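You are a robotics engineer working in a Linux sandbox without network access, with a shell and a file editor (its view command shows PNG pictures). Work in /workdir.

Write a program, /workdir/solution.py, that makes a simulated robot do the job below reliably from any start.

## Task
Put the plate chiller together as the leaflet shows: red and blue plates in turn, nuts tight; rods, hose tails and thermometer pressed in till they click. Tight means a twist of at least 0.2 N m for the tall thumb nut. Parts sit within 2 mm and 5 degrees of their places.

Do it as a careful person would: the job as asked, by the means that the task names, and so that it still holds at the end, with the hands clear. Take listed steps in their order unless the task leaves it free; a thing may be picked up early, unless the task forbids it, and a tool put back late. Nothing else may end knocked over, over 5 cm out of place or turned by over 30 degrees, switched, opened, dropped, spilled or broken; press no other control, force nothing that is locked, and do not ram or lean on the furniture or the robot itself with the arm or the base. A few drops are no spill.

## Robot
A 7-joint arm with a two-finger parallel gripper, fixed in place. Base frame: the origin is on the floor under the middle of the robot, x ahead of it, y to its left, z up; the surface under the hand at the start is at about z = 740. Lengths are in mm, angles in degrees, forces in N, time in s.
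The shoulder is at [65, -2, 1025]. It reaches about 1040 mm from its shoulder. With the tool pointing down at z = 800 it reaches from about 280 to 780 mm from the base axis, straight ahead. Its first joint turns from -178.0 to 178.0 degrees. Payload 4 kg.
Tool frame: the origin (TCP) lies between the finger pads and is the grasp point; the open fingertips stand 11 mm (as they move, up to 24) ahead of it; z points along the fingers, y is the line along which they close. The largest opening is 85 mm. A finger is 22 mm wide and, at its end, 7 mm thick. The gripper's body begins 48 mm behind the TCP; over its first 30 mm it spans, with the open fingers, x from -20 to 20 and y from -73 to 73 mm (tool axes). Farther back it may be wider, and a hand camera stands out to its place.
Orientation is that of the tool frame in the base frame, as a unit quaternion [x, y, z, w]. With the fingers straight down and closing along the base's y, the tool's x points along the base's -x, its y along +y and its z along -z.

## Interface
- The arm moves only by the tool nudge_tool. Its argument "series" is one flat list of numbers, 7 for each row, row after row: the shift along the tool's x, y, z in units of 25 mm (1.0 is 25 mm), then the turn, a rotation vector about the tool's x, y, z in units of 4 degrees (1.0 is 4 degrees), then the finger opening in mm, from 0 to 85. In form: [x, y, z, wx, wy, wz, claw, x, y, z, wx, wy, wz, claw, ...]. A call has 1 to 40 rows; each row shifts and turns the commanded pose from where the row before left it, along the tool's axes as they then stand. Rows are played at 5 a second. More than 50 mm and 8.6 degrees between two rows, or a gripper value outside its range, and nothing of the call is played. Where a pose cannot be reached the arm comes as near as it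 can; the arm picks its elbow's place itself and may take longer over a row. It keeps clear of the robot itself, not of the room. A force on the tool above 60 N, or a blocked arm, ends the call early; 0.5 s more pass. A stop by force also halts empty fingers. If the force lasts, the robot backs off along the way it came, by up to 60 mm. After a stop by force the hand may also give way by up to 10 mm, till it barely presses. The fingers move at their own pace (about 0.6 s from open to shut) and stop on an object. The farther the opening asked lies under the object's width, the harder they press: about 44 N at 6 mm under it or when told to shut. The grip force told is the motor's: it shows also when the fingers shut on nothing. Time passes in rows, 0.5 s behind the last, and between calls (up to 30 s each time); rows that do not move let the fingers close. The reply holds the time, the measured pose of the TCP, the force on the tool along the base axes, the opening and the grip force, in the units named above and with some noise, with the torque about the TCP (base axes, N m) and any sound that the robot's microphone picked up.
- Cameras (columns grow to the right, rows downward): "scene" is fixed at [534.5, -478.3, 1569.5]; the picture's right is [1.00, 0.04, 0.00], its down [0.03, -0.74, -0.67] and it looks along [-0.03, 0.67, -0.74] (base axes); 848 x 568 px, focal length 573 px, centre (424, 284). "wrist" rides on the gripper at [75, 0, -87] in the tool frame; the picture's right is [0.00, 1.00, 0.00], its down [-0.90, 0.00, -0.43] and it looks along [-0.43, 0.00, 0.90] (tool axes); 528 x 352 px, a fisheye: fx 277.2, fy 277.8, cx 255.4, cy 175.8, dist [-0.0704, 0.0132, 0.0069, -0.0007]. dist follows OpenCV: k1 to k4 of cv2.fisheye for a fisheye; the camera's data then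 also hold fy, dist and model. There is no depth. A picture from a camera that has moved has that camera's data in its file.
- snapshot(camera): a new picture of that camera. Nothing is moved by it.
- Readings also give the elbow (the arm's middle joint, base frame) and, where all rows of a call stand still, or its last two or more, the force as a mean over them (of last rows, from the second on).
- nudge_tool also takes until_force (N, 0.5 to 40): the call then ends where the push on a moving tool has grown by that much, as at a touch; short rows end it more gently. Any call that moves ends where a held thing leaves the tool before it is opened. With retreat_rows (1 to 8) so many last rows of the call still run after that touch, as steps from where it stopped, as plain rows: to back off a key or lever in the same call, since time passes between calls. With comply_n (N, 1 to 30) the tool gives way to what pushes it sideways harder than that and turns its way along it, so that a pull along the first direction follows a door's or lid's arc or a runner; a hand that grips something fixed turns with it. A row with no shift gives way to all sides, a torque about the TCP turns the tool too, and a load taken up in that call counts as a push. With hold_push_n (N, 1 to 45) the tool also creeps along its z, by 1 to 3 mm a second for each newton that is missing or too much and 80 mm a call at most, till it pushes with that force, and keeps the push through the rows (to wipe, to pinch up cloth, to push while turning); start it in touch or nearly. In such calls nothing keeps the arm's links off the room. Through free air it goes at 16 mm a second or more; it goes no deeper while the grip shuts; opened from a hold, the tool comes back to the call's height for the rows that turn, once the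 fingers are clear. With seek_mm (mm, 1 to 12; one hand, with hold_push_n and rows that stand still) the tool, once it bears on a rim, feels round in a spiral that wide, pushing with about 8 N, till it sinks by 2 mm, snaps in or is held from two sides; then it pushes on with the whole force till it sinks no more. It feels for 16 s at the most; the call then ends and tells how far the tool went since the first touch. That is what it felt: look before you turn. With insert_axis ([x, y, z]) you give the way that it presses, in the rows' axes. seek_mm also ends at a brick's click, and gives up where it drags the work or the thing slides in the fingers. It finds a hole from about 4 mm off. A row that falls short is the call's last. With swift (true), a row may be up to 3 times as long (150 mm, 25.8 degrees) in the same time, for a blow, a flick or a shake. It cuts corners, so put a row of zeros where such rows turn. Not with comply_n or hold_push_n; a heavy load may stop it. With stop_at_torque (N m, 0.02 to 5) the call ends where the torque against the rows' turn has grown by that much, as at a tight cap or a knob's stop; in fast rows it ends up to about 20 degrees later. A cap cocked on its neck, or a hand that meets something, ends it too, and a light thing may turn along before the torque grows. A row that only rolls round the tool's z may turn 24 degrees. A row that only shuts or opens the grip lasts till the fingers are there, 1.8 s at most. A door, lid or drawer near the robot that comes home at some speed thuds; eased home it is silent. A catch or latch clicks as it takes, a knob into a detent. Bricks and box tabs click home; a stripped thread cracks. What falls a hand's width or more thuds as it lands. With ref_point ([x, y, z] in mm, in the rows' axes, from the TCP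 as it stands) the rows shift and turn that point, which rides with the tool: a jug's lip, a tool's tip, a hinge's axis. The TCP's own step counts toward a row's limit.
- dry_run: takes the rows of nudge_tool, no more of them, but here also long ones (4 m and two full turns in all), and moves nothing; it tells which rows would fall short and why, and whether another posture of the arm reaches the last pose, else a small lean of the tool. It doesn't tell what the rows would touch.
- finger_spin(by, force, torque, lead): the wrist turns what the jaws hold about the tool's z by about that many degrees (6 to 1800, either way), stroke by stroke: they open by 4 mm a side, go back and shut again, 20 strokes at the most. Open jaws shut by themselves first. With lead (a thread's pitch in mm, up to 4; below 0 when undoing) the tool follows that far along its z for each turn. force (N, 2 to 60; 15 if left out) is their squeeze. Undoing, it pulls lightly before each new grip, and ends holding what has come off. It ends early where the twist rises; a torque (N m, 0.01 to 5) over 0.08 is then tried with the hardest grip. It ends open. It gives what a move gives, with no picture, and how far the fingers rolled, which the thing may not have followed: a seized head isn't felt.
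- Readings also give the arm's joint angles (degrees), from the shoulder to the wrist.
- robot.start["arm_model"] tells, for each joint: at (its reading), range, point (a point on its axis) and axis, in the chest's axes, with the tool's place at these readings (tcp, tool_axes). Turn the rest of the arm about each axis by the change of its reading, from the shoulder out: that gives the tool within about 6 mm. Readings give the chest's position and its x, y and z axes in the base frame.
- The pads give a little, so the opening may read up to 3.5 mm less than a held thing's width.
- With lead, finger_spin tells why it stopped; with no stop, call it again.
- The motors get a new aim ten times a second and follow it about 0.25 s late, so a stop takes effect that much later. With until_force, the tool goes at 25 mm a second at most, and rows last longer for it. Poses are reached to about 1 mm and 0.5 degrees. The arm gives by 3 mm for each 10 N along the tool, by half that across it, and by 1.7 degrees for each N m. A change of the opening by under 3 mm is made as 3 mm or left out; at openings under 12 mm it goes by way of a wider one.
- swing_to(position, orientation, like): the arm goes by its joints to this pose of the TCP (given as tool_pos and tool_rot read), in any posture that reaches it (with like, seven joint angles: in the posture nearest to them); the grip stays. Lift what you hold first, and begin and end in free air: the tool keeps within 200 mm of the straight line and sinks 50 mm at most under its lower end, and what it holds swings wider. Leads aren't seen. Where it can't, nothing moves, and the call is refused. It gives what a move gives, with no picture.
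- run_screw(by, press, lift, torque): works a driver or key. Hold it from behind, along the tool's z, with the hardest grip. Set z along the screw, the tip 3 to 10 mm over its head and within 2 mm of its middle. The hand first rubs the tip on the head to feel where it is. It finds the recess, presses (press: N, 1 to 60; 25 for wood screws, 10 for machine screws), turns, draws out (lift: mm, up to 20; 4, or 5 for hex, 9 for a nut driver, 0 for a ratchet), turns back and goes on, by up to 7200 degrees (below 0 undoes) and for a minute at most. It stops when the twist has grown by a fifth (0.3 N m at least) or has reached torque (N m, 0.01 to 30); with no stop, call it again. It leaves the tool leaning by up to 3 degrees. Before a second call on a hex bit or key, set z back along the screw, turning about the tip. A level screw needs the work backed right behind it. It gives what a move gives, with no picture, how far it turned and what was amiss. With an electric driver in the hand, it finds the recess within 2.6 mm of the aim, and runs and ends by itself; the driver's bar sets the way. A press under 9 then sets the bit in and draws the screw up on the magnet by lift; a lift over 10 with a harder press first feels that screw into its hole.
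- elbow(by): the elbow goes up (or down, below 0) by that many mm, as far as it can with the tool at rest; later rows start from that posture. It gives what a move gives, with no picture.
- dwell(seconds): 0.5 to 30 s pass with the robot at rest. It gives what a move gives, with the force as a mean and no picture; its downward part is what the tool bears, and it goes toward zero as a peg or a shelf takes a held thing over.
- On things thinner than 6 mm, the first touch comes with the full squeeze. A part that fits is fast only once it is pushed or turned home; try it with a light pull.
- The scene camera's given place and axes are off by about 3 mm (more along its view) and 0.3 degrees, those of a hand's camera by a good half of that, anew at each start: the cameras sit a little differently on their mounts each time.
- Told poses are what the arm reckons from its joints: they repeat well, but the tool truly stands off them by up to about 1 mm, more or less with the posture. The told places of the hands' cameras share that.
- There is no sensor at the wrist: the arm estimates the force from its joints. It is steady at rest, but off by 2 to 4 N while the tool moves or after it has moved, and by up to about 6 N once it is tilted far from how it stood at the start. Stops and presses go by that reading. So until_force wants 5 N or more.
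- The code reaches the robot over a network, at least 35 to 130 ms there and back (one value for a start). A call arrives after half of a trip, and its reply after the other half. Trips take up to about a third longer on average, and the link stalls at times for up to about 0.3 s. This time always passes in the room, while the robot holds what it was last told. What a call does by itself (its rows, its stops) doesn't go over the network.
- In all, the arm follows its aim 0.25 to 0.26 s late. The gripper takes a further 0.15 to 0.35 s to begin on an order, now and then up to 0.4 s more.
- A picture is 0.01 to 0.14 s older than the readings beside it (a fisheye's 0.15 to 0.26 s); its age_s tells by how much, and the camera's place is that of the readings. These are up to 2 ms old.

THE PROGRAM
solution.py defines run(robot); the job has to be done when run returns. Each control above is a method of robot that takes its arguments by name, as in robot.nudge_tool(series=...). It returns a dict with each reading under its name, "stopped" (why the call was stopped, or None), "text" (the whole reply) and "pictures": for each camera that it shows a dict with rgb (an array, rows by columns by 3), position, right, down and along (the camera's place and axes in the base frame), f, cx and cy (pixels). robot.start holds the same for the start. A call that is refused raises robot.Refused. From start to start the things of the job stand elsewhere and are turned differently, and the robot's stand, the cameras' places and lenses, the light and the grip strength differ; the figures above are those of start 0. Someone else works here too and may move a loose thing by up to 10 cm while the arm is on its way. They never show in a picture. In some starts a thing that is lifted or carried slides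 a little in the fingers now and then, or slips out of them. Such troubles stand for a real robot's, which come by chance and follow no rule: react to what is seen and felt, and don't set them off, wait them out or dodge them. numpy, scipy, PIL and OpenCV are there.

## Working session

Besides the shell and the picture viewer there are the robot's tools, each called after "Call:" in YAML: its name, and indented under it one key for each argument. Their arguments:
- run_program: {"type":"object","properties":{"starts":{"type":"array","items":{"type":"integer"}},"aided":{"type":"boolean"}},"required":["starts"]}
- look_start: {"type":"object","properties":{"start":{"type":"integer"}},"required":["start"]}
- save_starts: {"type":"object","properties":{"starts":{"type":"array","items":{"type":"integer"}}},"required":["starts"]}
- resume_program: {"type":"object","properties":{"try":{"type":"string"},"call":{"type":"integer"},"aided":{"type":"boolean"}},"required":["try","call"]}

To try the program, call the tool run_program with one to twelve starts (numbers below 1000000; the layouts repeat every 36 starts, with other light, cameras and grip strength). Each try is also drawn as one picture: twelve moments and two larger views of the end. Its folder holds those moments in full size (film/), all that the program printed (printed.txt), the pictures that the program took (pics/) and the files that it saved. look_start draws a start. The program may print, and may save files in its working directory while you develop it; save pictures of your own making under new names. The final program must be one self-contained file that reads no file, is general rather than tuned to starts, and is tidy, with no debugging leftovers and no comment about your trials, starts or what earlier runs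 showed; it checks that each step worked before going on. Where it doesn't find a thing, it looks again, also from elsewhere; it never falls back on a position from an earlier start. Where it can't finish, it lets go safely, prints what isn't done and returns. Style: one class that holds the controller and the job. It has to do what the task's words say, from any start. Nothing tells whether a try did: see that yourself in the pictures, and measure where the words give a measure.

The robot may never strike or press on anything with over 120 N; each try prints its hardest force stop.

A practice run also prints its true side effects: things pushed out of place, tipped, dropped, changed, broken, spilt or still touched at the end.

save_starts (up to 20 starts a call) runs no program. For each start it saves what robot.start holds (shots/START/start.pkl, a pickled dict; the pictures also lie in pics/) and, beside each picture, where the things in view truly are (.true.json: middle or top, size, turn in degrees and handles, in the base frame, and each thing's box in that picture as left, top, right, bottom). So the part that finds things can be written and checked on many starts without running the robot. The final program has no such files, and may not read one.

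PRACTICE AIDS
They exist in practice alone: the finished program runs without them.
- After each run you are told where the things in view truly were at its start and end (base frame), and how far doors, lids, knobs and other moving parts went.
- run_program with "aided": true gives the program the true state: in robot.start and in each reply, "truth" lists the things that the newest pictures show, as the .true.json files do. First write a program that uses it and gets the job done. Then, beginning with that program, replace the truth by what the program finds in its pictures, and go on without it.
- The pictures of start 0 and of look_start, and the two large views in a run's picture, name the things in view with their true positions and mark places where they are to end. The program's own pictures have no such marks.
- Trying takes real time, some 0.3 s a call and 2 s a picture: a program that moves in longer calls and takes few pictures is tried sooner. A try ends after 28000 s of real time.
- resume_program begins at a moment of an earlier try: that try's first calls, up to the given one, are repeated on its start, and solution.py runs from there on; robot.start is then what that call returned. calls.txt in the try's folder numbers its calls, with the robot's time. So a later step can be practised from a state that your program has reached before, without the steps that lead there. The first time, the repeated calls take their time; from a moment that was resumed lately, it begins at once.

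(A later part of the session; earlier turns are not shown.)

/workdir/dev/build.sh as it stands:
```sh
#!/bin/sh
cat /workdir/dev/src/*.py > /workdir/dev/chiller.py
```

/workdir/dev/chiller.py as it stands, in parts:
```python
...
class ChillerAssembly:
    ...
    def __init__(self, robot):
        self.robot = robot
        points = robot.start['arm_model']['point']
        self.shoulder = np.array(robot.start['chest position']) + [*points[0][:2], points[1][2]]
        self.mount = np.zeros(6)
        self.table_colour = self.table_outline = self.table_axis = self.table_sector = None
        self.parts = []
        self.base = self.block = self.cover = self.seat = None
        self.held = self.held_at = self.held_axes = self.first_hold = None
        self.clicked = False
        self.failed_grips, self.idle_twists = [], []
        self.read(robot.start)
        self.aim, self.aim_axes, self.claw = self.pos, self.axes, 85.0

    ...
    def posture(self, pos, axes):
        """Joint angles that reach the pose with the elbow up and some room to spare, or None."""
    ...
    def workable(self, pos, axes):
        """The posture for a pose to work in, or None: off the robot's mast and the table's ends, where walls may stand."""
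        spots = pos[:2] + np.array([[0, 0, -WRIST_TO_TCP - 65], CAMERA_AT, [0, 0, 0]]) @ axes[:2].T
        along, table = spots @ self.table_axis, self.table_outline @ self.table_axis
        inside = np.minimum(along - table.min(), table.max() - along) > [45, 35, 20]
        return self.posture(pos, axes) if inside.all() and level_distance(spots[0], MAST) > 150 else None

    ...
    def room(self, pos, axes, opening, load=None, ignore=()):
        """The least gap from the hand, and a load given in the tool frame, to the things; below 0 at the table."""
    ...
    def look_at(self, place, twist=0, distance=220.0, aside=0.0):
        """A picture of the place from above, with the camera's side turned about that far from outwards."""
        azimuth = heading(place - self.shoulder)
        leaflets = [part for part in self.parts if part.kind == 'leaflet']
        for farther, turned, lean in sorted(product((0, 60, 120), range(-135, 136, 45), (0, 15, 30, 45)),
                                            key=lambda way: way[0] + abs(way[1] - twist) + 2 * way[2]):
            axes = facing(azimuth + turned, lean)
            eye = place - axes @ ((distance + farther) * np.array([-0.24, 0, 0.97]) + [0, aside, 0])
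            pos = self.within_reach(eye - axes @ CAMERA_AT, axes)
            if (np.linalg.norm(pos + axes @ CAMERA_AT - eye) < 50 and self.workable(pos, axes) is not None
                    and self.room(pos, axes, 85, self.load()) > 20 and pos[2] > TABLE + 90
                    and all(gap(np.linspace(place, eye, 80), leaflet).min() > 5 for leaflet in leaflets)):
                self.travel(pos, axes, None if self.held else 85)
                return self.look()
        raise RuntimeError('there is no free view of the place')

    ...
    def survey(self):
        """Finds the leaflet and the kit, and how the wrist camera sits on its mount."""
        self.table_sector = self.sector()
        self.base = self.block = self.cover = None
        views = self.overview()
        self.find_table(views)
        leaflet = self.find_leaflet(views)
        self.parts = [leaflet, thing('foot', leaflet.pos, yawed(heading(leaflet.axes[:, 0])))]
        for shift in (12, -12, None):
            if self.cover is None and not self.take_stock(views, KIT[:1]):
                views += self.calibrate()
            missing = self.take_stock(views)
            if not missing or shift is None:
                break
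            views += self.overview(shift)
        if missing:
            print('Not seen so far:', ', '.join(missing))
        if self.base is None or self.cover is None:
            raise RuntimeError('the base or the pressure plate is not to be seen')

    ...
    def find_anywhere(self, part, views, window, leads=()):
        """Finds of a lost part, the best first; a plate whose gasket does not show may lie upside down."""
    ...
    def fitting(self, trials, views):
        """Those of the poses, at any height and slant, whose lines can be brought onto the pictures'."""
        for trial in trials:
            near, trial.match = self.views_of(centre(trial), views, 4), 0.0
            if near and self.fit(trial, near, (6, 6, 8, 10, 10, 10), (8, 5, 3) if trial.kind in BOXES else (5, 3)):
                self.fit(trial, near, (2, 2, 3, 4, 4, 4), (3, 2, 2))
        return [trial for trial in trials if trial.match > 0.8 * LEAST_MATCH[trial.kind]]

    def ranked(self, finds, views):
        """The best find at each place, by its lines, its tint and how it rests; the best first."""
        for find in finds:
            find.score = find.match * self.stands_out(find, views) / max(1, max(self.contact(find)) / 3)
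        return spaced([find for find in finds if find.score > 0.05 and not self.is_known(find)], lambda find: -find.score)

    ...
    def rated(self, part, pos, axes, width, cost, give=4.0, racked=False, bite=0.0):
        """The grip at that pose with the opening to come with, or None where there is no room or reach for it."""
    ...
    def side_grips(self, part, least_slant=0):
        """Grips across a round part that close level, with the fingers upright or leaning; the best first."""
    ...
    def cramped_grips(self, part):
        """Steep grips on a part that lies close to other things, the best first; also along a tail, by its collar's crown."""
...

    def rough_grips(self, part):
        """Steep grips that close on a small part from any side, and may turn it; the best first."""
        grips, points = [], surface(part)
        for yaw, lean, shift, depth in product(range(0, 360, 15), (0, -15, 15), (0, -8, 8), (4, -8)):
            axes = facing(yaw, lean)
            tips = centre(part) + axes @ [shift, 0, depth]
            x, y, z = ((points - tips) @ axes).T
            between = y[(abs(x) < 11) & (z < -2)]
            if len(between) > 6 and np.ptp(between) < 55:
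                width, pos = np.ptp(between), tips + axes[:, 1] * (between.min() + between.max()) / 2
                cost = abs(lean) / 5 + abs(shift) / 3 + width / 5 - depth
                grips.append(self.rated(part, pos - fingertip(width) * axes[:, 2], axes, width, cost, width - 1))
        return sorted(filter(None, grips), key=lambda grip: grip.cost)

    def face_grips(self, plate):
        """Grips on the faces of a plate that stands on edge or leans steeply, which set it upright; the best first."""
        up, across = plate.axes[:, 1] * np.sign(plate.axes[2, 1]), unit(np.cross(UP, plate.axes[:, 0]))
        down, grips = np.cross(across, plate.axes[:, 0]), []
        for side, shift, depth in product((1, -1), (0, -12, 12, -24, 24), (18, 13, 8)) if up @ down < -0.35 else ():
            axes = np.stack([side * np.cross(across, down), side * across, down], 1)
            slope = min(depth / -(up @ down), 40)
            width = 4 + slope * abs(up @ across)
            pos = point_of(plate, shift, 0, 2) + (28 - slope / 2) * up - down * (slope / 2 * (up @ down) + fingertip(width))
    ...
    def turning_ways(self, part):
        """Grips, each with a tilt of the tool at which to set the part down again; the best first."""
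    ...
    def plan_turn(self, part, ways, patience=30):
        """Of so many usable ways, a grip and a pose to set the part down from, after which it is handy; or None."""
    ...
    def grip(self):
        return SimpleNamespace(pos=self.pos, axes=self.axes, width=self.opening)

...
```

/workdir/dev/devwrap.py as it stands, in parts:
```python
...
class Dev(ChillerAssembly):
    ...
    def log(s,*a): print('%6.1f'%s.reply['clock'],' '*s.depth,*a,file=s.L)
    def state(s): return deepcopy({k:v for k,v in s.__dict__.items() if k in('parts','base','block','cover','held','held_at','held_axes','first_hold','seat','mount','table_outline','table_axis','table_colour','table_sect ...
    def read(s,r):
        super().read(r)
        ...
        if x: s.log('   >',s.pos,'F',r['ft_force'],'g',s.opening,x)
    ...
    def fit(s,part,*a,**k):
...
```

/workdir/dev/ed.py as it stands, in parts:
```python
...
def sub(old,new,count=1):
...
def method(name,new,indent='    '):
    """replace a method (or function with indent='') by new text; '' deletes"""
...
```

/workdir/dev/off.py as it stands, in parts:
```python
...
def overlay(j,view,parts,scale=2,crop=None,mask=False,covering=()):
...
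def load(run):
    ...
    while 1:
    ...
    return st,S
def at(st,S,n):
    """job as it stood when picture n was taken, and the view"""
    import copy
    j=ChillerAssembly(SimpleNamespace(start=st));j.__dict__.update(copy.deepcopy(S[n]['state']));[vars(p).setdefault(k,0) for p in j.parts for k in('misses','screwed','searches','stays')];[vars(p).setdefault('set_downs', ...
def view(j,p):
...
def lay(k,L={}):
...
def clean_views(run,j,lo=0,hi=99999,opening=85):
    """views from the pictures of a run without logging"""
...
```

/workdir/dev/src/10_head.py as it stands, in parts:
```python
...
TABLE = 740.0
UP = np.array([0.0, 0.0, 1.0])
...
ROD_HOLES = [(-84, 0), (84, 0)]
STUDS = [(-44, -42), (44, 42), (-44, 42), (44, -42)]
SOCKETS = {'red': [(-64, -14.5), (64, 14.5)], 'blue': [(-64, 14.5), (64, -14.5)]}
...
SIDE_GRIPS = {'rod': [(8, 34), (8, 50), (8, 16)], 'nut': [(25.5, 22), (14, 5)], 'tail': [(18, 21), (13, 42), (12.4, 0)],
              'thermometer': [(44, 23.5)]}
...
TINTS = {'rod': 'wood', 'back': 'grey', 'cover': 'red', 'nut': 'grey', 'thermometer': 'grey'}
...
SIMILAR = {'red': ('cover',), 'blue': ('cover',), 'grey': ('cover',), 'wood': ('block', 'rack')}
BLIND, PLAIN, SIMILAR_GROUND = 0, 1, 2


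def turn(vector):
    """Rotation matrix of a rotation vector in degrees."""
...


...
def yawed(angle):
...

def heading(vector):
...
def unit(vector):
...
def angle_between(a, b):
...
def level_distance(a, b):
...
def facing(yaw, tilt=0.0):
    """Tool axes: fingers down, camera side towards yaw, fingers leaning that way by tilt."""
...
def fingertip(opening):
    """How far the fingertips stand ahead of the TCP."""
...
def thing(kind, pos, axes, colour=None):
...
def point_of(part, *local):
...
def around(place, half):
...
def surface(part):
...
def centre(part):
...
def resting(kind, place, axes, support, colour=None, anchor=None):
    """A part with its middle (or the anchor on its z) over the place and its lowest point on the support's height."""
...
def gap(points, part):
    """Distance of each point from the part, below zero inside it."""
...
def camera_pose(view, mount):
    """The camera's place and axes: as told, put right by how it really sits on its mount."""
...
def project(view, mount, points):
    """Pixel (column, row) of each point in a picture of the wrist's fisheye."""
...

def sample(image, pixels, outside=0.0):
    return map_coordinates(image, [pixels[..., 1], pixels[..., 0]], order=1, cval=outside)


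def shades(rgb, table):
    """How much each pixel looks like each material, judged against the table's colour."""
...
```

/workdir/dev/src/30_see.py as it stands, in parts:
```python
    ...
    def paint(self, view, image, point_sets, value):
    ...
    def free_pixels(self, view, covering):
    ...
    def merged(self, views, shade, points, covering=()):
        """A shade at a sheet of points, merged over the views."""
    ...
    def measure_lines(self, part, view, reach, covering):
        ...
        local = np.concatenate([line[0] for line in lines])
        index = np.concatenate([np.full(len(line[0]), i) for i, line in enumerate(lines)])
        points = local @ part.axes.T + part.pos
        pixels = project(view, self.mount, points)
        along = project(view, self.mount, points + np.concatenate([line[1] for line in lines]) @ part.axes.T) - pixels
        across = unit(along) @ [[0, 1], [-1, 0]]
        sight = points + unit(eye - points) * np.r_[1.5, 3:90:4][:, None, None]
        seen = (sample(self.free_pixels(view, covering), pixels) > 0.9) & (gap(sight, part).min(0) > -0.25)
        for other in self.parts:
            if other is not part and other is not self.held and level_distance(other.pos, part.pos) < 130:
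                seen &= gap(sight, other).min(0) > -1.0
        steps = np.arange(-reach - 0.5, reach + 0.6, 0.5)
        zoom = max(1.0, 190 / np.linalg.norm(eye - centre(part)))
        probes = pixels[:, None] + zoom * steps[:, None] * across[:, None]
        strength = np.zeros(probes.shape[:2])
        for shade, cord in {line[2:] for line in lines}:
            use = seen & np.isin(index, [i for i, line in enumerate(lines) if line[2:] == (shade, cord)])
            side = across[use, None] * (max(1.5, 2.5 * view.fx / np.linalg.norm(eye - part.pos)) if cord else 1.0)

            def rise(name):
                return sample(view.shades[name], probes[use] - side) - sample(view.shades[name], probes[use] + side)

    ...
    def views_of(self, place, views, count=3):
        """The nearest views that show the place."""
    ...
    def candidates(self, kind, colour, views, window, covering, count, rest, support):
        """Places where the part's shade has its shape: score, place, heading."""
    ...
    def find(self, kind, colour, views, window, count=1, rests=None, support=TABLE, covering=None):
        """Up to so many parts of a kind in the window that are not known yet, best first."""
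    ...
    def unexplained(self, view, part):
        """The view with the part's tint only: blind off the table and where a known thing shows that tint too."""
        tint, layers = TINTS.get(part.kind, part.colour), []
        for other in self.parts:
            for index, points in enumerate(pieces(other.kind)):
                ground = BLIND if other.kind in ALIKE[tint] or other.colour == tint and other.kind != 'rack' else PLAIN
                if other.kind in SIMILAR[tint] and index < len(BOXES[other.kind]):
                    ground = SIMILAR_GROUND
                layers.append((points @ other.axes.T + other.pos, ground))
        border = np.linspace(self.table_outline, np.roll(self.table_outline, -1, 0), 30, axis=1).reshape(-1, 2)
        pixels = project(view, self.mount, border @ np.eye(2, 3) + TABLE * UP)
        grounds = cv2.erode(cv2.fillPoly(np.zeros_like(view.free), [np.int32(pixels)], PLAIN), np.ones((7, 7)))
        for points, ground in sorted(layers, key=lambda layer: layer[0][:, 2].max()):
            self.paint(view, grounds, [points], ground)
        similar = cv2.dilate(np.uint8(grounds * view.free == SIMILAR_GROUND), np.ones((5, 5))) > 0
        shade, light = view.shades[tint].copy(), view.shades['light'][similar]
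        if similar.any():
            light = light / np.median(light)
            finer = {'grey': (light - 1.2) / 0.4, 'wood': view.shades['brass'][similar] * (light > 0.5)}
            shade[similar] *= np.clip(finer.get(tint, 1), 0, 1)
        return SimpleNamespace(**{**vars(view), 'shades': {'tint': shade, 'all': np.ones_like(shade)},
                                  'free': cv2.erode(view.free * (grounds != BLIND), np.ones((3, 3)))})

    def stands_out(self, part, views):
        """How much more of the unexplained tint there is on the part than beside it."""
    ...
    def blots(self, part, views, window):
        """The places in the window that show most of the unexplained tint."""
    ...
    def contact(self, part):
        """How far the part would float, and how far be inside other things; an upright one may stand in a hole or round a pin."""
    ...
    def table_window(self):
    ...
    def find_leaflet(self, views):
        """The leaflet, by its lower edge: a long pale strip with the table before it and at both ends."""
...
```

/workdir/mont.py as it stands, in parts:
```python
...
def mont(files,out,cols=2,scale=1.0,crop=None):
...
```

```bash
cd /workdir/dev; cat > c157.py <<'E'
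from off import *
def state():
    j=lay(13);j.mount,j.table_outline,ps=pickle.load(open('/tmp/s157.pk','rb'));lf=ps[0]
    b=j.base;b.pos=np.array([535.3,273.3,740]);b.axes=yawed(-17.4)
    keep=[p for p in j.parts if p.kind in('base','block','rack')]
    P=[thing('plate',point_of(b,0,0,15+4.2*i),b.axes,('red','blue')[i%2]) for i in range(8)]
    j.cover=thing('cover',point_of(b,0,0,48.6),b.axes);P+=[j.cover]+[thing('rod',point_of(b,*h,3.5),b.axes) for h in ROD_HOLES]+[thing('nut',point_of(b,*h,58.6),b.axes) for h in STUDS]
    P+=[thing('tail',point_of(j.cover,*h,13),b.axes,c) for c in SOCKETS for h in SOCKETS[c]]
    for p in P:p.fixed=True
    th=next(p for p in j.parts if p.kind=='thermometer')
    j.parts=ps[:2]+keep+P;j.seat=None
    return j,lf,th
E
cat > _t.py <<'E'
from c157 import *
j,lf,th=state()
V=clean_views('026_start157',j,1155,1186)
t0=time.time()
odd=[j.unexplained(v,th) for v in V]
print('blots',[(np.r_[b,740]-lf.pos)@yawed(heading(lf.axes[:,0])) for b in j.blots(th,odd,j.table_window())])
for f in j.find_anywhere(th,V,j.table_window()): print('any',f.pos,f.match,f.score)
print(time.time()-t0)
T=[thing('thermometer',point_of(lf,x,-29.8,24),lf.axes@turn([-90,0,0])) for x in range(-200,201,10)]
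F=j.fitting(T,V);R=j.ranked(F,odd)
for f in sorted(F,key=lambda f:-f.match)[:6]: print((centre(f)-lf.pos)@lf.axes,'%.2f s%.2f'%(f.match,f.score),j.stands_out(f,odd),j.contact(f),angle_between(f.axes[:,2],UP))
print(time.time()-t0)
f=max(F,key=lambda f:f.match)
near=j.views_of(centre(f),V,4)
ims=[overlay(j,v,[f],4,(centre(f),(400,400))) for v in near]
for v in near:
    o=j.unexplained(v,th);w=copy.copy(v);w.rgb=np.uint8(np.stack([o.shades['tint']*o.free*255,o.free*90,o.free*0],-1));ims.append(overlay(j,w,[],4,(centre(f),(400,400))))
mont(ims,'/workdir/v/a.png',4)
E
python3 _t.py
```

```text
blots [array([-121.4, -178.1,    0. ]), array([ -44.4, -148.5,    0. ]), array([ -28.2, -188.5,    0. ])]
25.878119468688965
[-110.5  -12.2   23.9] 0.35 s-0.00 -0.010126143 (np.float64(-4.8475541153290465), np.float64(1.2389289720858883)) 107.55361280932927
[ 91.3 -12.1  23.2] 0.33 s0.00 0.0 (np.float64(-4.714549950304107), np.float64(1.1567853943609063)) 107.5009530587843
[-120.1  -12.8   23.3] 0.33 s-0.00 -0.008180612 (np.float64(-4.70569538733837), np.float64(1.340230746608278)) 105.10765605978992
[-29.3 -11.9  22.8] 0.32 s0.00 0.0 (np.float64(-4.892330273792524), np.float64(1.4541325424576879)) 105.96321667434101
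[-21.  -12.7  21.4] 0.31 s0.00 0.0 (np.float64(-4.806120148801636), np.float64(1.3918818622896978)) 102.43540526982916
[ 21.3 -11.6  24.2] 0.31 s-0.00 -9.928724e-05 (np.float64(-4.429575710358048), np.float64(0.9278237436392174)) 107.20735183560315
29.33976125717163
```

View /workdir/v/a.png

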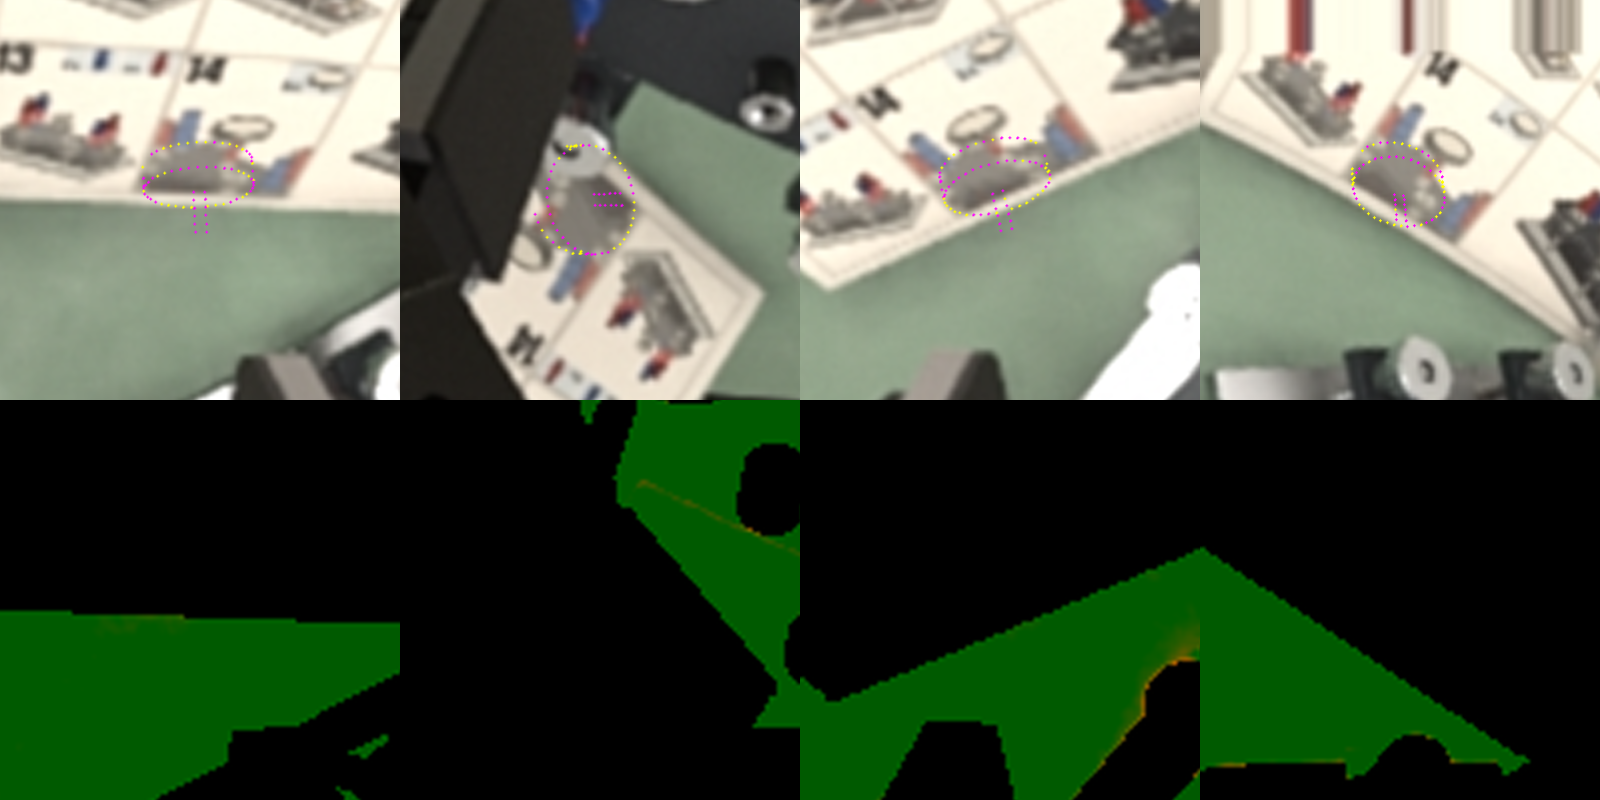

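```bash
cd /workdir/dev; cat > _t.py <<'E'
from c157 import *
j,lf,th=state()
V=clean_views('026_start157',j,1155,1310)
rng=np.random.default_rng(0);L=yawed(heading(lf.axes[:,0]))
T=[]
for x,y,z,t in product((50,60,70),(-15,0,10),(15,25),(120,140,160,180)):
    ax=L@turn([-t,0,0]);T.append(thing('thermometer',lf.pos+L@[x,y,z]-ax@[0,0,25],ax))
F=j.fitting(T,V)
for f in sorted(F,key=lambda f:-f.match)[:6]: print((point_of(f,0,0,25)-lf.pos)@L,'%.2f'%(f.match),j.contact(f),f.axes[:,2]@L*100)
f=max(F,key=lambda f:f.match);pickle.dump(f,open('/tmp/th157.pk','wb'))
near=j.views_of(centre(f),V,12)
ims=[overlay(j,v,[f],4,(centre(f),(300,300))) for v in near[::2]]
S=clean_views('026_start157',j,1,40)
x,z=np.meshgrid(np.arange(-213,213,1.),np.arange(80,0,-1.));P=np.stack([x,0*x,z],-1)@lf.axes.T+lf.pos
rows=[]
for v in S+V[:6]:
    px=np.float32(project(v,j.mount,P));im=cv2.remap(v.rgb[...,::-1].copy(),px,None,cv2.INTER_LINEAR);fr=cv2.remap(v.free,px,None,cv2.INTER_NEAREST)
    if fr.mean()>.2: rows.append(im*fr[...,None]);cv2.putText(rows[-1],str(v.n),(3,12),0,.4,(255,0,255))
mont(ims,'/tmp/a.png',6);mont(rows,'/tmp/b.png',4)
a,b=cv2.imread('/tmp/a.png'),cv2.imread('/tmp/b.png');w=max(a.shape[1],b.shape[1])
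cv2.imwrite('/workdir/v/a.png',np.vstack([np.pad(i,((0,0),(0,w-i.shape[1]),(0,0))) for i in(a,b)]))
E
python3 _t.py
```

```text
[46.6  1.  22.1] 0.49 (np.float64(0.9821358275811463), np.float64(-0.9821358275811463)) [ -2.7  83.6 -54.8]
[46.4  0.4 23. ] 0.49 (np.float64(1.8127533950204224), np.float64(-1.8127533950204224)) [ -2.6  84.1 -54.1]
[47.4 -3.9 25.2] 0.45 (np.float64(2.8143907402895003), np.float64(-2.8143907402895003)) [  1.   63.5 -77.3]
[49.5  0.2 18.4] 0.40 (np.float64(-1.4364654247845652), np.float64(1.4364654247845652)) [ 10.   72.3 -68.4]
[47.9  3.4 18.2] 0.40 (np.float64(-3.963693028191674), np.float64(1.4638311680797769)) [-11.3  70.7 -69.9]
[48.1 -3.5 23.2] 0.38 (np.float64(-1.411034828057364), np.float64(1.411034828057364)) [  9.8  49.2 -86.5]
```

View /workdir/v/a.png

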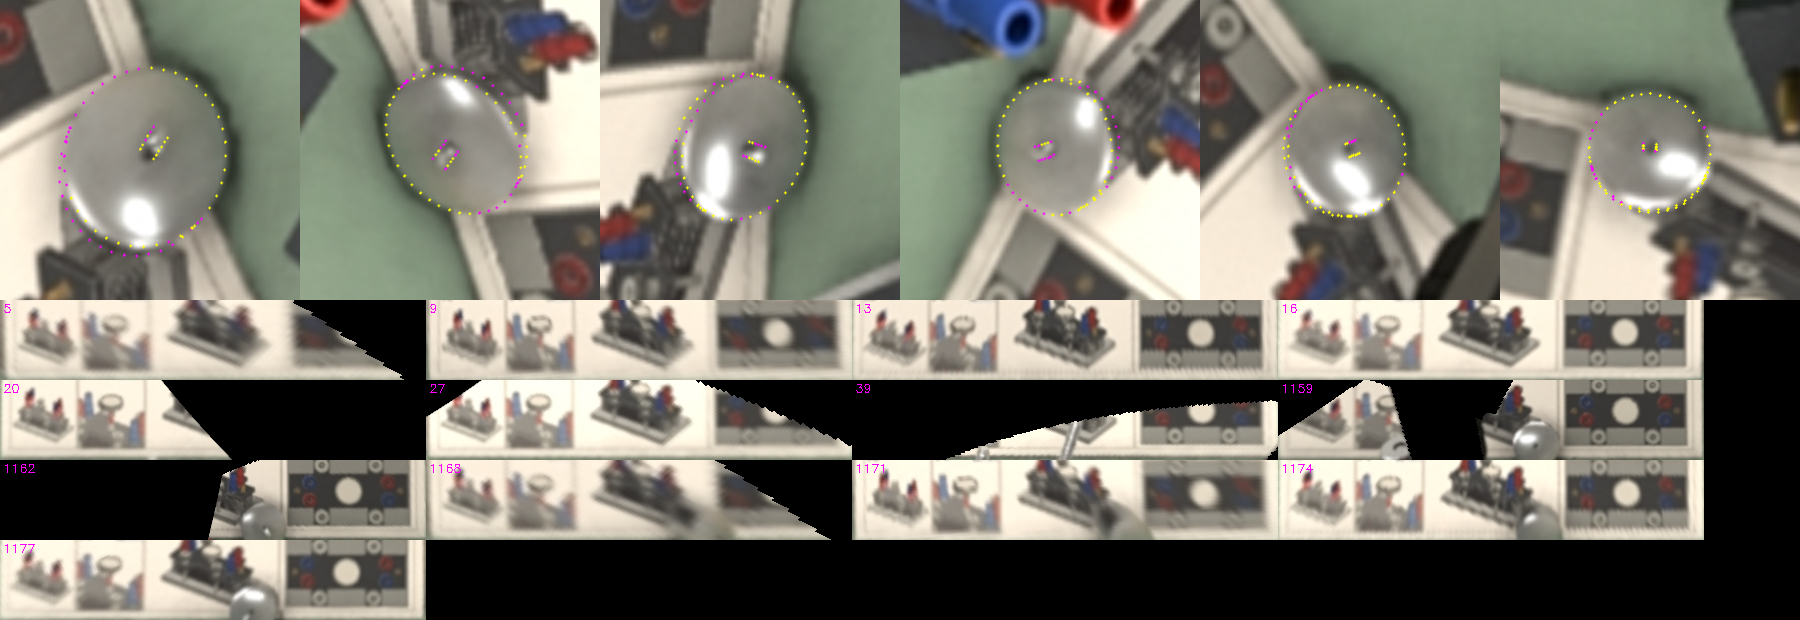

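```bash
cd /workdir; cat dev/ed.py; grep -n "leaflet\|foot" dev/src/*.py | cut -c1-170; cat dev/mk.sh
```

```text
"""small editing helpers for the source pieces"""
import glob,re
FILES=sorted(glob.glob('/workdir/dev/src/*.py'))
def sub(old,new,count=1):
    hits=[(f,open(f).read()) for f in FILES];hits=[(f,t) for f,t in hits if old in t]
    assert sum(t.count(old) for f,t in hits)==count,(old,[(f,t.count(old)) for f,t in hits])
    for f,t in hits: open(f,'w').write(t.replace(old,new))
def method(name,new,indent='    '):
    """replace a method (or function with indent='') by new text; '' deletes"""
    for f in FILES:
        t=open(f).read();m=re.search(r'^%sdef %s\(.*?(?=^\n*(%s\S|\S)|\Z)'%(indent,name,indent),t,re.S|re.M)
        if m:
            s=m.start();rest=t[s:].split('\n');n=1
            while n<len(rest) and (rest[n]=='' or rest[n].startswith(indent+' ')): n+=1
            while rest[n-1]=='': n-=1
            tail=rest[n:]
            if not new.strip():
                while tail and tail[0]=='' and len(tail)>1: tail=tail[1:]
            open(f,'w').write(t[:s]+(new.strip('\n')+'\n' if new.strip() else '')+'\n'.join(tail));return
    raise KeyError(name)
dev/src/10_head.py:22:# "back" a gasket plate that lies upside down, "foot" the sheet on which the leaflet stands.
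dev/src/10_head.py:47:    'leaflet': [(0, 1.5, 213, 1.5, 0, 302)],
dev/src/10_head.py:48:    'foot': [(0, 98, 213, 100, 0, 1)],
dev/src/10_head.py:98:ALIKE = {'red': ('leaflet', 'cover'), 'blue': ('leaflet', 'cover'), 'wood': ('leaflet', 'rod'),
dev/src/10_head.py:99:         'grey': ('leaflet', 'foot', 'cover', 'base', 'plate', 'rod', 'nut', 'thermometer')}
dev/src/10_head.py:338:    elif part.kind == 'leaflet':
dev/src/10_head.py:383:    """Weights, seen from above, that score a shade inside the part's footprint against the rim around it."""
dev/src/20_init.py:158:            if part.kind == 'leaflet':
dev/src/30_see.py:262:        blocked = np.any([(gap(points, other) < -1).mean(1) > 0.04 for other in self.parts if other.kind != 'leaflet'], 0)
dev/src/30_see.py:290:    def find_leaflet(self, views):
dev/src/30_see.py:291:        """The leaflet, by its lower edge: a long pale strip with the table before it and at both ends."""
dev/src/30_see.py:306:                best = top, thing('leaflet', np.r_[window[:2] + cell * np.array(spot), TABLE], yawed(yaw) @ turn([-28.7, 0, 0]))
dev/src/30_see.py:307:        leaflet = best[1]
dev/src/30_see.py:308:        leaflet.score = best[0]
dev/src/30_see.py:309:        self.fit(leaflet, self.views_of(leaflet.pos, views), (8, 8, 0, 0, 0, 3), (8, 5, 3, 2))
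dev/src/30_see.py:310:        return leaflet
dev/src/40_look.py:11:        leaflets = [part for part in self.parts if part.kind == 'leaflet']
dev/src/40_look.py:19:                    and all(gap(np.linspace(place, eye, 80), leaflet).min() > 5 for leaflet in leaflets)):
dev/src/40_look.py:52:        """Finds the leaflet and the kit, and how the wrist camera sits on its mount."""
dev/src/40_look.py:57:        leaflet = self.find_leaflet(views)
dev/src/40_look.py:58:        self.parts = [leaflet, thing('foot', leaflet.pos, yawed(heading(leaflet.axes[:, 0])))]
dev/src/40_look.py:249:            leaflets = [part for part in parts if part.kind == 'leaflet']
dev/src/40_look.py:250:            for block in self.find('block', None, views, around(holder.pos, 230), covering=leaflets):
dev/src/40_look.py:282:        covering = [part for part in self.parts if part.kind == 'leaflet']
dev/src/50_grip.py:207:                spots = spots[gap(spots, other) > (70 if other.kind == 'leaflet' else 38)]
dev/src/50_grip.py:208:            if other.kind == 'leaflet':
#!/bin/sh
# mk.sh Dev|Drop : solution.py = program + logging in one file
cd /workdir/dev; sh build.sh
( cat chiller.py; grep -v '^from chiller' devwrap.py; printf 'def run(robot):\n    j=%s(robot);guard(j,j.run)\n' $1 ) > /workdir/solution.py
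```

```bash
cd /workdir; cat > /tmp/e.py <<'E'
import sys; sys.path.insert(0,'/workdir/dev')
from ed import *
sub("""ALIKE = {'red': ('leaflet', 'cover'), 'blue': ('leaflet', 'cover'), 'wood': ('leaflet', 'rod'),
         'grey': ('leaflet', 'foot', 'cover', 'base', 'plate', 'rod', 'nut', 'thermometer')}
""","""ALIKE = {'red': ('cover',), 'blue': ('cover',), 'wood': ('rod',),
         'grey': ('cover', 'base', 'plate', 'rod', 'nut', 'thermometer')}
""")
sub("""BLIND, PLAIN, SIMILAR_GROUND = 0, 1, 2
""","""BLIND, PLAIN, SIMILAR_GROUND = 0, 1, 2
# A part before the leaflet shows as a change in the print: up to this height, and by so much of these shades.
PRINT_HEIGHT, PRINT_CHANGE = 90, {'dark': 0.12, 'u': 0.1, 'v': 0.1}
""")
sub("""def sample(image, pixels""",'''def rays(view, mount):
    """The direction in which each pixel of a picture of the wrist's fisheye looks."""
    rows, columns = np.indices(view.free.shape)
    flat, angles = np.dstack([(columns - view.cx) / view.fx, (rows - view.cy) / view.fy]), np.linspace(0, 1.2, 50)
    angle = np.interp(np.linalg.norm(flat, axis=-1), angles * np.polyval([*view.dist[::-1], 1], angles ** 2), angles)
    return np.dstack([unit(flat) * np.sin(angle)[..., None], np.cos(angle)]) @ camera_pose(view, mount)[1].T


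def sample(image, pixels''')
sub("""        self.base = self.block = self.cover = self.seat = None
""","""        self.leaflet = self.foot = self.first_print = None
        self.base = self.block = self.cover = self.seat = None
""")
sub("""            if part.kind == 'leaflet':
                least""","""            if part is self.leaflet:
                least""")
sub("""for other in self.parts if other.kind != 'leaflet'], 0)""","""for other in self.parts if other is not self.leaflet], 0)""")
sub("""        leaflets = [part for part in self.parts if part.kind == 'leaflet']
        for farther""","""        for farther""")
sub("""all(gap(np.linspace(place, eye, 80), leaflet).min() > 5 for leaflet in leaflets)):""","""gap(np.linspace(place, eye, 80)[3:], self.leaflet).min() > 5):""")
sub("""        leaflet = self.find_leaflet(views)
        self.parts = [leaflet, thing('foot', leaflet.pos, yawed(heading(leaflet.axes[:, 0])))]
""","""        self.leaflet = self.find_leaflet(views)
        self.foot = thing('foot', self.leaflet.pos, yawed(heading(self.leaflet.axes[:, 0])))
        self.parts = [self.leaflet, self.foot]
        self.note_print(views)
""")
sub("""        if missing:
            print('Not seen""","""        self.note_print(views)
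        if missing:
            print('Not seen""")
sub("""        leaflet.score = best[0]
        self.fit(leaflet, self.views_of(leaflet.pos, views), (8, 8, 0, 0, 0, 3), (8, 5, 3, 2))
        return leaflet
""",'''        return leaflet

    def note_print(self, views):
        """Sharpens where the leaflet stands, and notes how its lower part looks."""
        self.fit(self.leaflet, self.views_of(self.leaflet.pos, views), (8, 8, 0, 0, 0, 3), (8, 5, 3, 2))
        x, z = np.meshgrid(np.arange(-216, 217), np.arange(-3, PRINT_HEIGHT))
        sheet = np.dstack([x, 0 * x, z]) @ self.leaflet.axes.T + self.leaflet.pos
        self.first_print = {shade: self.merged(views, shade, sheet, self.parts[2:]) for shade in PRINT_CHANGE}

    def changes_on_leaflet(self, view):
        """The pixels that show the leaflet, those that show its noted part, and how much that has changed in each."""
        eye = (camera_pose(view, self.mount)[0] - self.leaflet.pos) @ self.leaflet.axes
        way = rays(view, self.mount) @ self.leaflet.axes
        x, _, z = np.moveaxis(eye - way * eye[1] / np.maximum(way[..., 1:2], 1e-6), -1, 0)
        first = {shade: cv2.remap(image, np.float32(np.dstack([x + 216, z + 3])), None, cv2.INTER_LINEAR)
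                 for shade, image in self.first_print.items()}
        noted, change = first['dark'] < -0.02, np.zeros(x.shape)
        for shade, least in PRINT_CHANGE.items() if (noted * view.free).any() else ():
            now, then = view.shades[shade], np.where(noted, first[shade], view.shades[shade])
            now = now - np.median((now - then)[noted * view.free > 0])
            beyond = np.maximum(now - cv2.dilate(then, np.ones((3, 3))), cv2.erode(then, np.ones((3, 3))) - now)
            change = np.maximum(change, np.clip(beyond / least - 1, 0, 1))
        return (abs(x) < 216) & (abs(z - 151) < 154), noted, change
''')
sub("""        leaflet = best[1]
        return leaflet
""","""        return best[1]
""")
sub("""            leaflets = [part for part in parts if part.kind == 'leaflet']
            for block in self.find('block', None, views, around(holder.pos, 230), covering=leaflets):""","""            for block in self.find('block', None, views, around(holder.pos, 230), covering=[self.leaflet]):""")
sub("""        covering = [part for part in self.parts if part.kind == 'leaflet']
        for score, place, yaw in self.candidates('base', None, views, around(before.pos, 280), covering, 3,""","""        for score, place, yaw in self.candidates('base', None, views, around(before.pos, 280), [self.leaflet], 3,""")
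sub("""        for other in self.parts:
            if other is not part:
                spots = spots[gap(spots, other) > (70 if other.kind == 'leaflet' else 38)]
            if other.kind == 'leaflet':
                spots = spots[(spots - other.pos) @ other.axes[:, 1] < 0]
""","""        spots = spots[(spots - self.leaflet.pos) @ self.leaflet.axes[:, 1] < 0]
        for other in self.parts:
            if other is not part:
                spots = spots[gap(spots, other) > (70 if other is self.leaflet else 38)]
""")
sub("""        tint, layers = TINTS.get(part.kind, part.colour), []
        for other in self.parts:
""","""        tint, layers = TINTS.get(part.kind, part.colour), []
        for other in self.parts[2:]:
""")
sub("""        for points, ground in sorted(layers, key""","""        leaflet, noted, change = self.changes_on_leaflet(view)
        self.paint(view, grounds, [surface(self.foot) + 12 * self.foot.axes[:, 1]], BLIND)
        grounds[leaflet] = np.where(noted, PLAIN, BLIND)[leaflet]
        for points, ground in sorted(layers, key""")
sub("""        shade, light = view.shades[tint].copy(), view.shades['light'][similar]
""","""        shade, light = np.float32(view.shades[tint] * np.where(leaflet, change, 1)), view.shades['light'][similar]
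""")
method('rough_grips','''
    def rough_grips(self, part):
        """Grips that close on a small part from any side, and may turn it: steep ones, or else aslant; the best first."""
        grips, points, hub = [], surface(part), point_of(part, 0, 0, SIDE_GRIPS[part.kind][0][1])
        for leans, rolls in (((0, 15), (0, 180)), (range(15, 56, 10), range(0, 360, 30))):
            tools = [facing(yaw, lean) @ yawed(roll) for yaw, lean, roll in product(range(0, 360, 15), leans, rolls)]
            for axes, (place, depth), shift in product([axes for axes in tools if self.workable(hub, axes) is not None],
                                                       ((hub, 5), (centre(part), 4), (centre(part), -8)), (0, -7, 7)):
                tips = place + axes @ [shift, 0, depth]
                local = (points - tips) @ axes
                between = local[(abs(local[:, 0]) < 11) & (local[:, 2] < -2)]
                if len(between) > 6:
                    low, high = between[:, 1].min(), between[:, 1].max()
                    touches = [between[abs(between[:, 1] - side) < 0.7].mean(0) for side in (low, high)]
                    skew, width = angle_between(touches[1] - touches[0], np.array([0, 1, 0])), high - low
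                    cost = angle_between(axes[:, 2], -UP) / 5 + abs(shift) / 3 + width / 5 + skew / 4 - depth
                    pos = tips + axes @ [0, (low + high) / 2, -fingertip(width)]
                    grips += [self.rated(part, pos, axes, width, cost, width - 1)] if 4 < width < 55 and skew < 30 else []
            if any(grips):
                break
        return sorted(filter(None, grips), key=lambda grip: grip.cost)
''')
E
python3 /tmp/e.py; sh dev/build.sh; cd dev
python3 - <<'E'
s=open('off.py').read()
s=s.replace(";return j,(view(j,S[n]) if",";j.leaflet,j.foot=(j.parts[0],next(p for p in j.parts if p.kind=='foot')) if j.parts else (None,None);j.parts=j.parts and [j.leaflet,j.foot]+[p for p in j.parts if p.kind not in('leaflet','foot')];return j,(view(j,S[n]) if")
open('off.py','w').write(s)
s=open('devwrap.py').read()
s=s.replace("k in('parts',","k in('parts','first_print',")
open('devwrap.py','w').write(s)
E
cat > _t.py <<'E'
from c157 import *
j,lf,th=state();j.leaflet,j.foot=j.parts[:2]
j0=lay(13);j0.mount=j.mount;j0.leaflet=lf;j0.parts[0]=lf;print(lf.pos);j0.note_print(clean_views('026_start157',j0,1,40));j.first_print=j0.first_print;print(lf.pos)
V=clean_views('026_start157',j,1155,1186)
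t0=time.time()
odd=[j.unexplained(v,th) for v in V];print(time.time()-t0)
L=yawed(heading(lf.axes[:,0]))
print('blots',[(np.r_[b,740]-lf.pos)@L for b in j.blots(th,odd,j.table_window())])
for f in j.find_anywhere(th,V,j.table_window()): print('any',(point_of(f,0,0,25)-lf.pos)@L,f.axes[:,2]@L*100,f.match,f.score)
print(time.time()-t0)
f=pickle.load(open('/tmp/th157.pk','rb'));print(j.stands_out(f,odd))
ims=[]
for v in j.views_of(centre(f),V,3):
    ims.append(overlay(j,v,[],1))
for v in j.views_of(centre(f),V,3):
    o=j.unexplained(v,th);w=copy.copy(v);w.rgb=np.uint8(np.stack([o.shades['tint']*o.free*255,o.free*90,o.free*0],-1));ims.append(overlay(j,w,[],1))
mont(ims,'/workdir/v/a.png',3)
E
python3 _t.py
```

```text
[667.9 317.3 740. ]
[669.1 316.  740. ]
0.5166671276092529
blots [array([56. , 10.7,  0. ]), array([41.5, -8.8,  0. ]), array([27.7, 11.3,  0. ])]
any [49.4  8.1 19.8] [15.5 98.4 -8.9] 0.3207156517404672 0.17066881
any [55.9  9.  26.9] [-41.5 -89.9 -14.1] 0.2651173814559624 0.14910707
24.930158853530884
0.42478296
```

View /workdir/v/a.png

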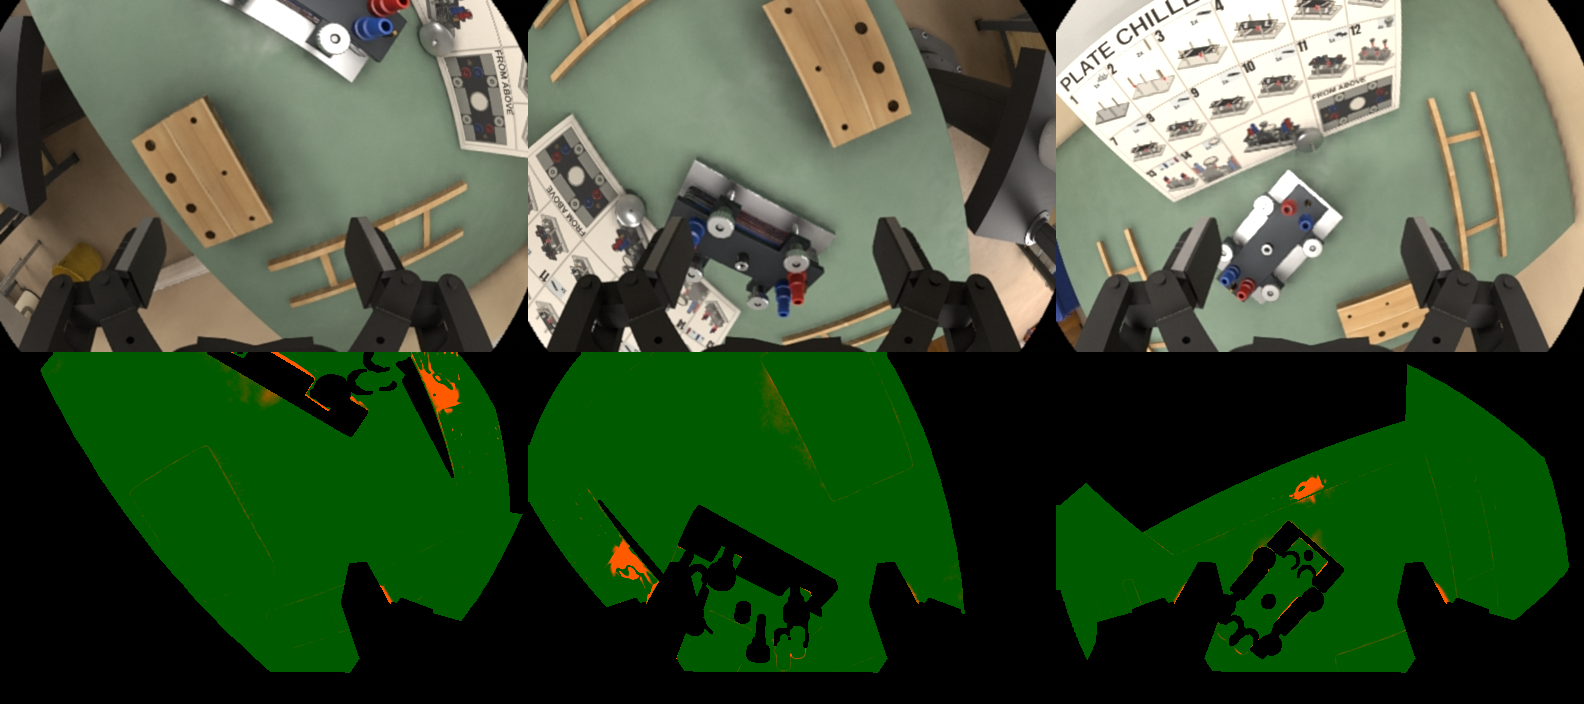

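```bash
cd /workdir; cat > /tmp/e.py <<'E'
import sys; sys.path.insert(0,'/workdir/dev')
from ed import *
sub("""    'foot': [(0, 98, 213, 100, 0, 1)],""","""    'foot': [(x, 98, 35.5, 100, 0, 1) for x in np.arange(-177.5, 178, 71)],""")
sub("""        self.paint(view, grounds, [surface(self.foot) + 12 * self.foot.axes[:, 1]], BLIND)
""","""        grounds[self.free_pixels(view, [self.foot]) == 0] = BLIND
""")
E
python3 /tmp/e.py; sh dev/build.sh; cd dev
cat > _t.py <<'E'
from off import *
def show(j,p):
    t0=time.time();G=j.rough_grips(p);print(len(G),'%.0fs'%(time.time()-t0))
    for g in G[:4]: print(' lean %.0f tilt %.0f width %.1f open %.1f cost %.1f room %.1f'%(angle_between(g.axes[:,2],-UP),np.degrees(np.arcsin(g.axes[2,1])),g.width,g.opening,g.cost,j.room(g.pos,g.axes,g.opening,ignore=[p])),(centre(p)-g.pos)@g.axes,j.posture(g.pos,g.axes).round())
    pl=j.plan_turn(p,j.turning_ways(p));print(pl and (pl[1],pl[2][:,2]),'%.0fs'%(time.time()-t0))
j=lay(10);j.parts=[p for p in j.parts if p.kind not in('plate','cover','rod')]
p=max((p for p in j.parts if p.kind=='nut'),key=lambda p:level_distance(p.pos,j.shoulder));show(j,p)
j=lay(8);j.parts=[p for p in j.parts if p.kind not in('plate','cover','rod')]
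p=max((p for p in j.parts if p.kind=='nut'),key=lambda p:p.pos[1])
for yaw in (170,200):
    q=resting('nut',np.array([831,259.]),yawed(yaw)@turn([0,72,0]),TABLE);p.pos,p.axes=q.pos,q.axes;show(j,p)
import c157
j,lf,th=c157.state();j.leaflet,j.foot=j.parts[:2];f=pickle.load(open('/tmp/th157.pk','rb'));j.parts.append(f);print(len(j.side_grips(f)),len(j.cramped_grips(f)));show(j,f)
E
python3 _t.py
```

```text
4 1s
 lean 45 tilt 45 width 22.4 open 32.4 cost 23.7 room 6.9 [-7.  -4.7 25. ] [68. 72.  0. 50. 46. 23. 29.]
 lean 45 tilt 38 width 19.4 open 29.4 cost 34.1 room 8.5 [-7.  -2.7 32.1] [73. 76.  0. 38. 48. 40. 46.]
 lean 45 tilt -38 width 19.4 open 29.4 cost 35.8 room 8.5 [ 7.   2.7 32.1] [  73.   76.    0.   38.   48.   40. -134.]
 lean 55 tilt 45 width 20.5 open 27.5 cost 40.9 room 3.7 [-0.  -3.8 32.1] [75. 75.  0. 49. 76. 36. 17.]
(array([543.3, 501.5, 779.5]), array([ 0.,  0., -1.])) 4s
41 3s
 lean 45 tilt -0 width 27.1 open 37.1 cost 20.9 room 3.2 [-3.5  2.8 26. ] [34. 74.  0. 46. 54. 51. 84.]
 lean 45 tilt 0 width 27.1 open 37.1 cost 21.1 room 3.2 [ 3.5 -2.8 26. ] [ 34.  74.   0.  46.  54.  51. -96.]
 lean 55 tilt 0 width 27.1 open 34.1 cost 24.9 room 3.9 [ 2.2 -2.8 26.5] [  37.   76.    0.   51.   70.   53. -112.]
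 lean 55 tilt -0 width 27.1 open 34.1 cost 27.2 room 2.6 [ 4.8  2.8 26.5] [36. 75.  0. 50. 70. 53. 69.]
(array([693. , 205.6, 766.9]), array([-0.2,  0.7, -0.7])) 6s
25 3s
 lean 25 tilt 25 width 20.4 open 36.4 cost 22.9 room 9.5 [-7.   4.2 32.1] [26. 72.  0. 36. 20. 54. 40.]
 lean 35 tilt 35 width 23.2 open 39.2 cost 23.1 room 7.4 [ 0.   3.6 32. ] [31. 74.  0. 37. 37. 56. 12.]
 lean 35 tilt 35 width 23.3 open 39.3 cost 24.0 room 11.9 [-7.   3.7 32. ] [29. 68.  0. 52. 38. 40. 21.]
 lean 25 tilt 21 width 18.8 open 34.8 cost 24.5 room 13.5 [ 0.   4.  32.2] [27. 78.  0. 21. 22. 68. 57.]
(array([682.7, 232.8, 785.9]), array([ 0.,  0., -1.])) 6s
0 0
14 3s
 lean 15 tilt 0 width 4.5 open 20.5 cost 13.9 room 9.1 [-0.  -0.7 32.2] [21. 55.  0. 66. -9. 45. 30.]
 lean 15 tilt 0 width 4.5 open 20.5 cost 15.7 room 12.4 [ 7.  -0.7 32.2] [20. 55.  0. 68. -9. 44. 30.]
 lean 15 tilt -0 width 4.5 open 20.5 cost 16.3 room 9.1 [ 0.   0.7 32.2] [  21.   55.    0.   66.   -9.   45. -150.]
 lean 15 tilt 0 width 4.4 open 20.4 cost 17.8 room 6.5 [ 0.   2.6 32.2] [ 19.  57.   0.  63. -13.  49.  48.]
(array([658.5, 191.8, 797.8]), array([ 0.1,  0.2, -1. ])) 7s
```

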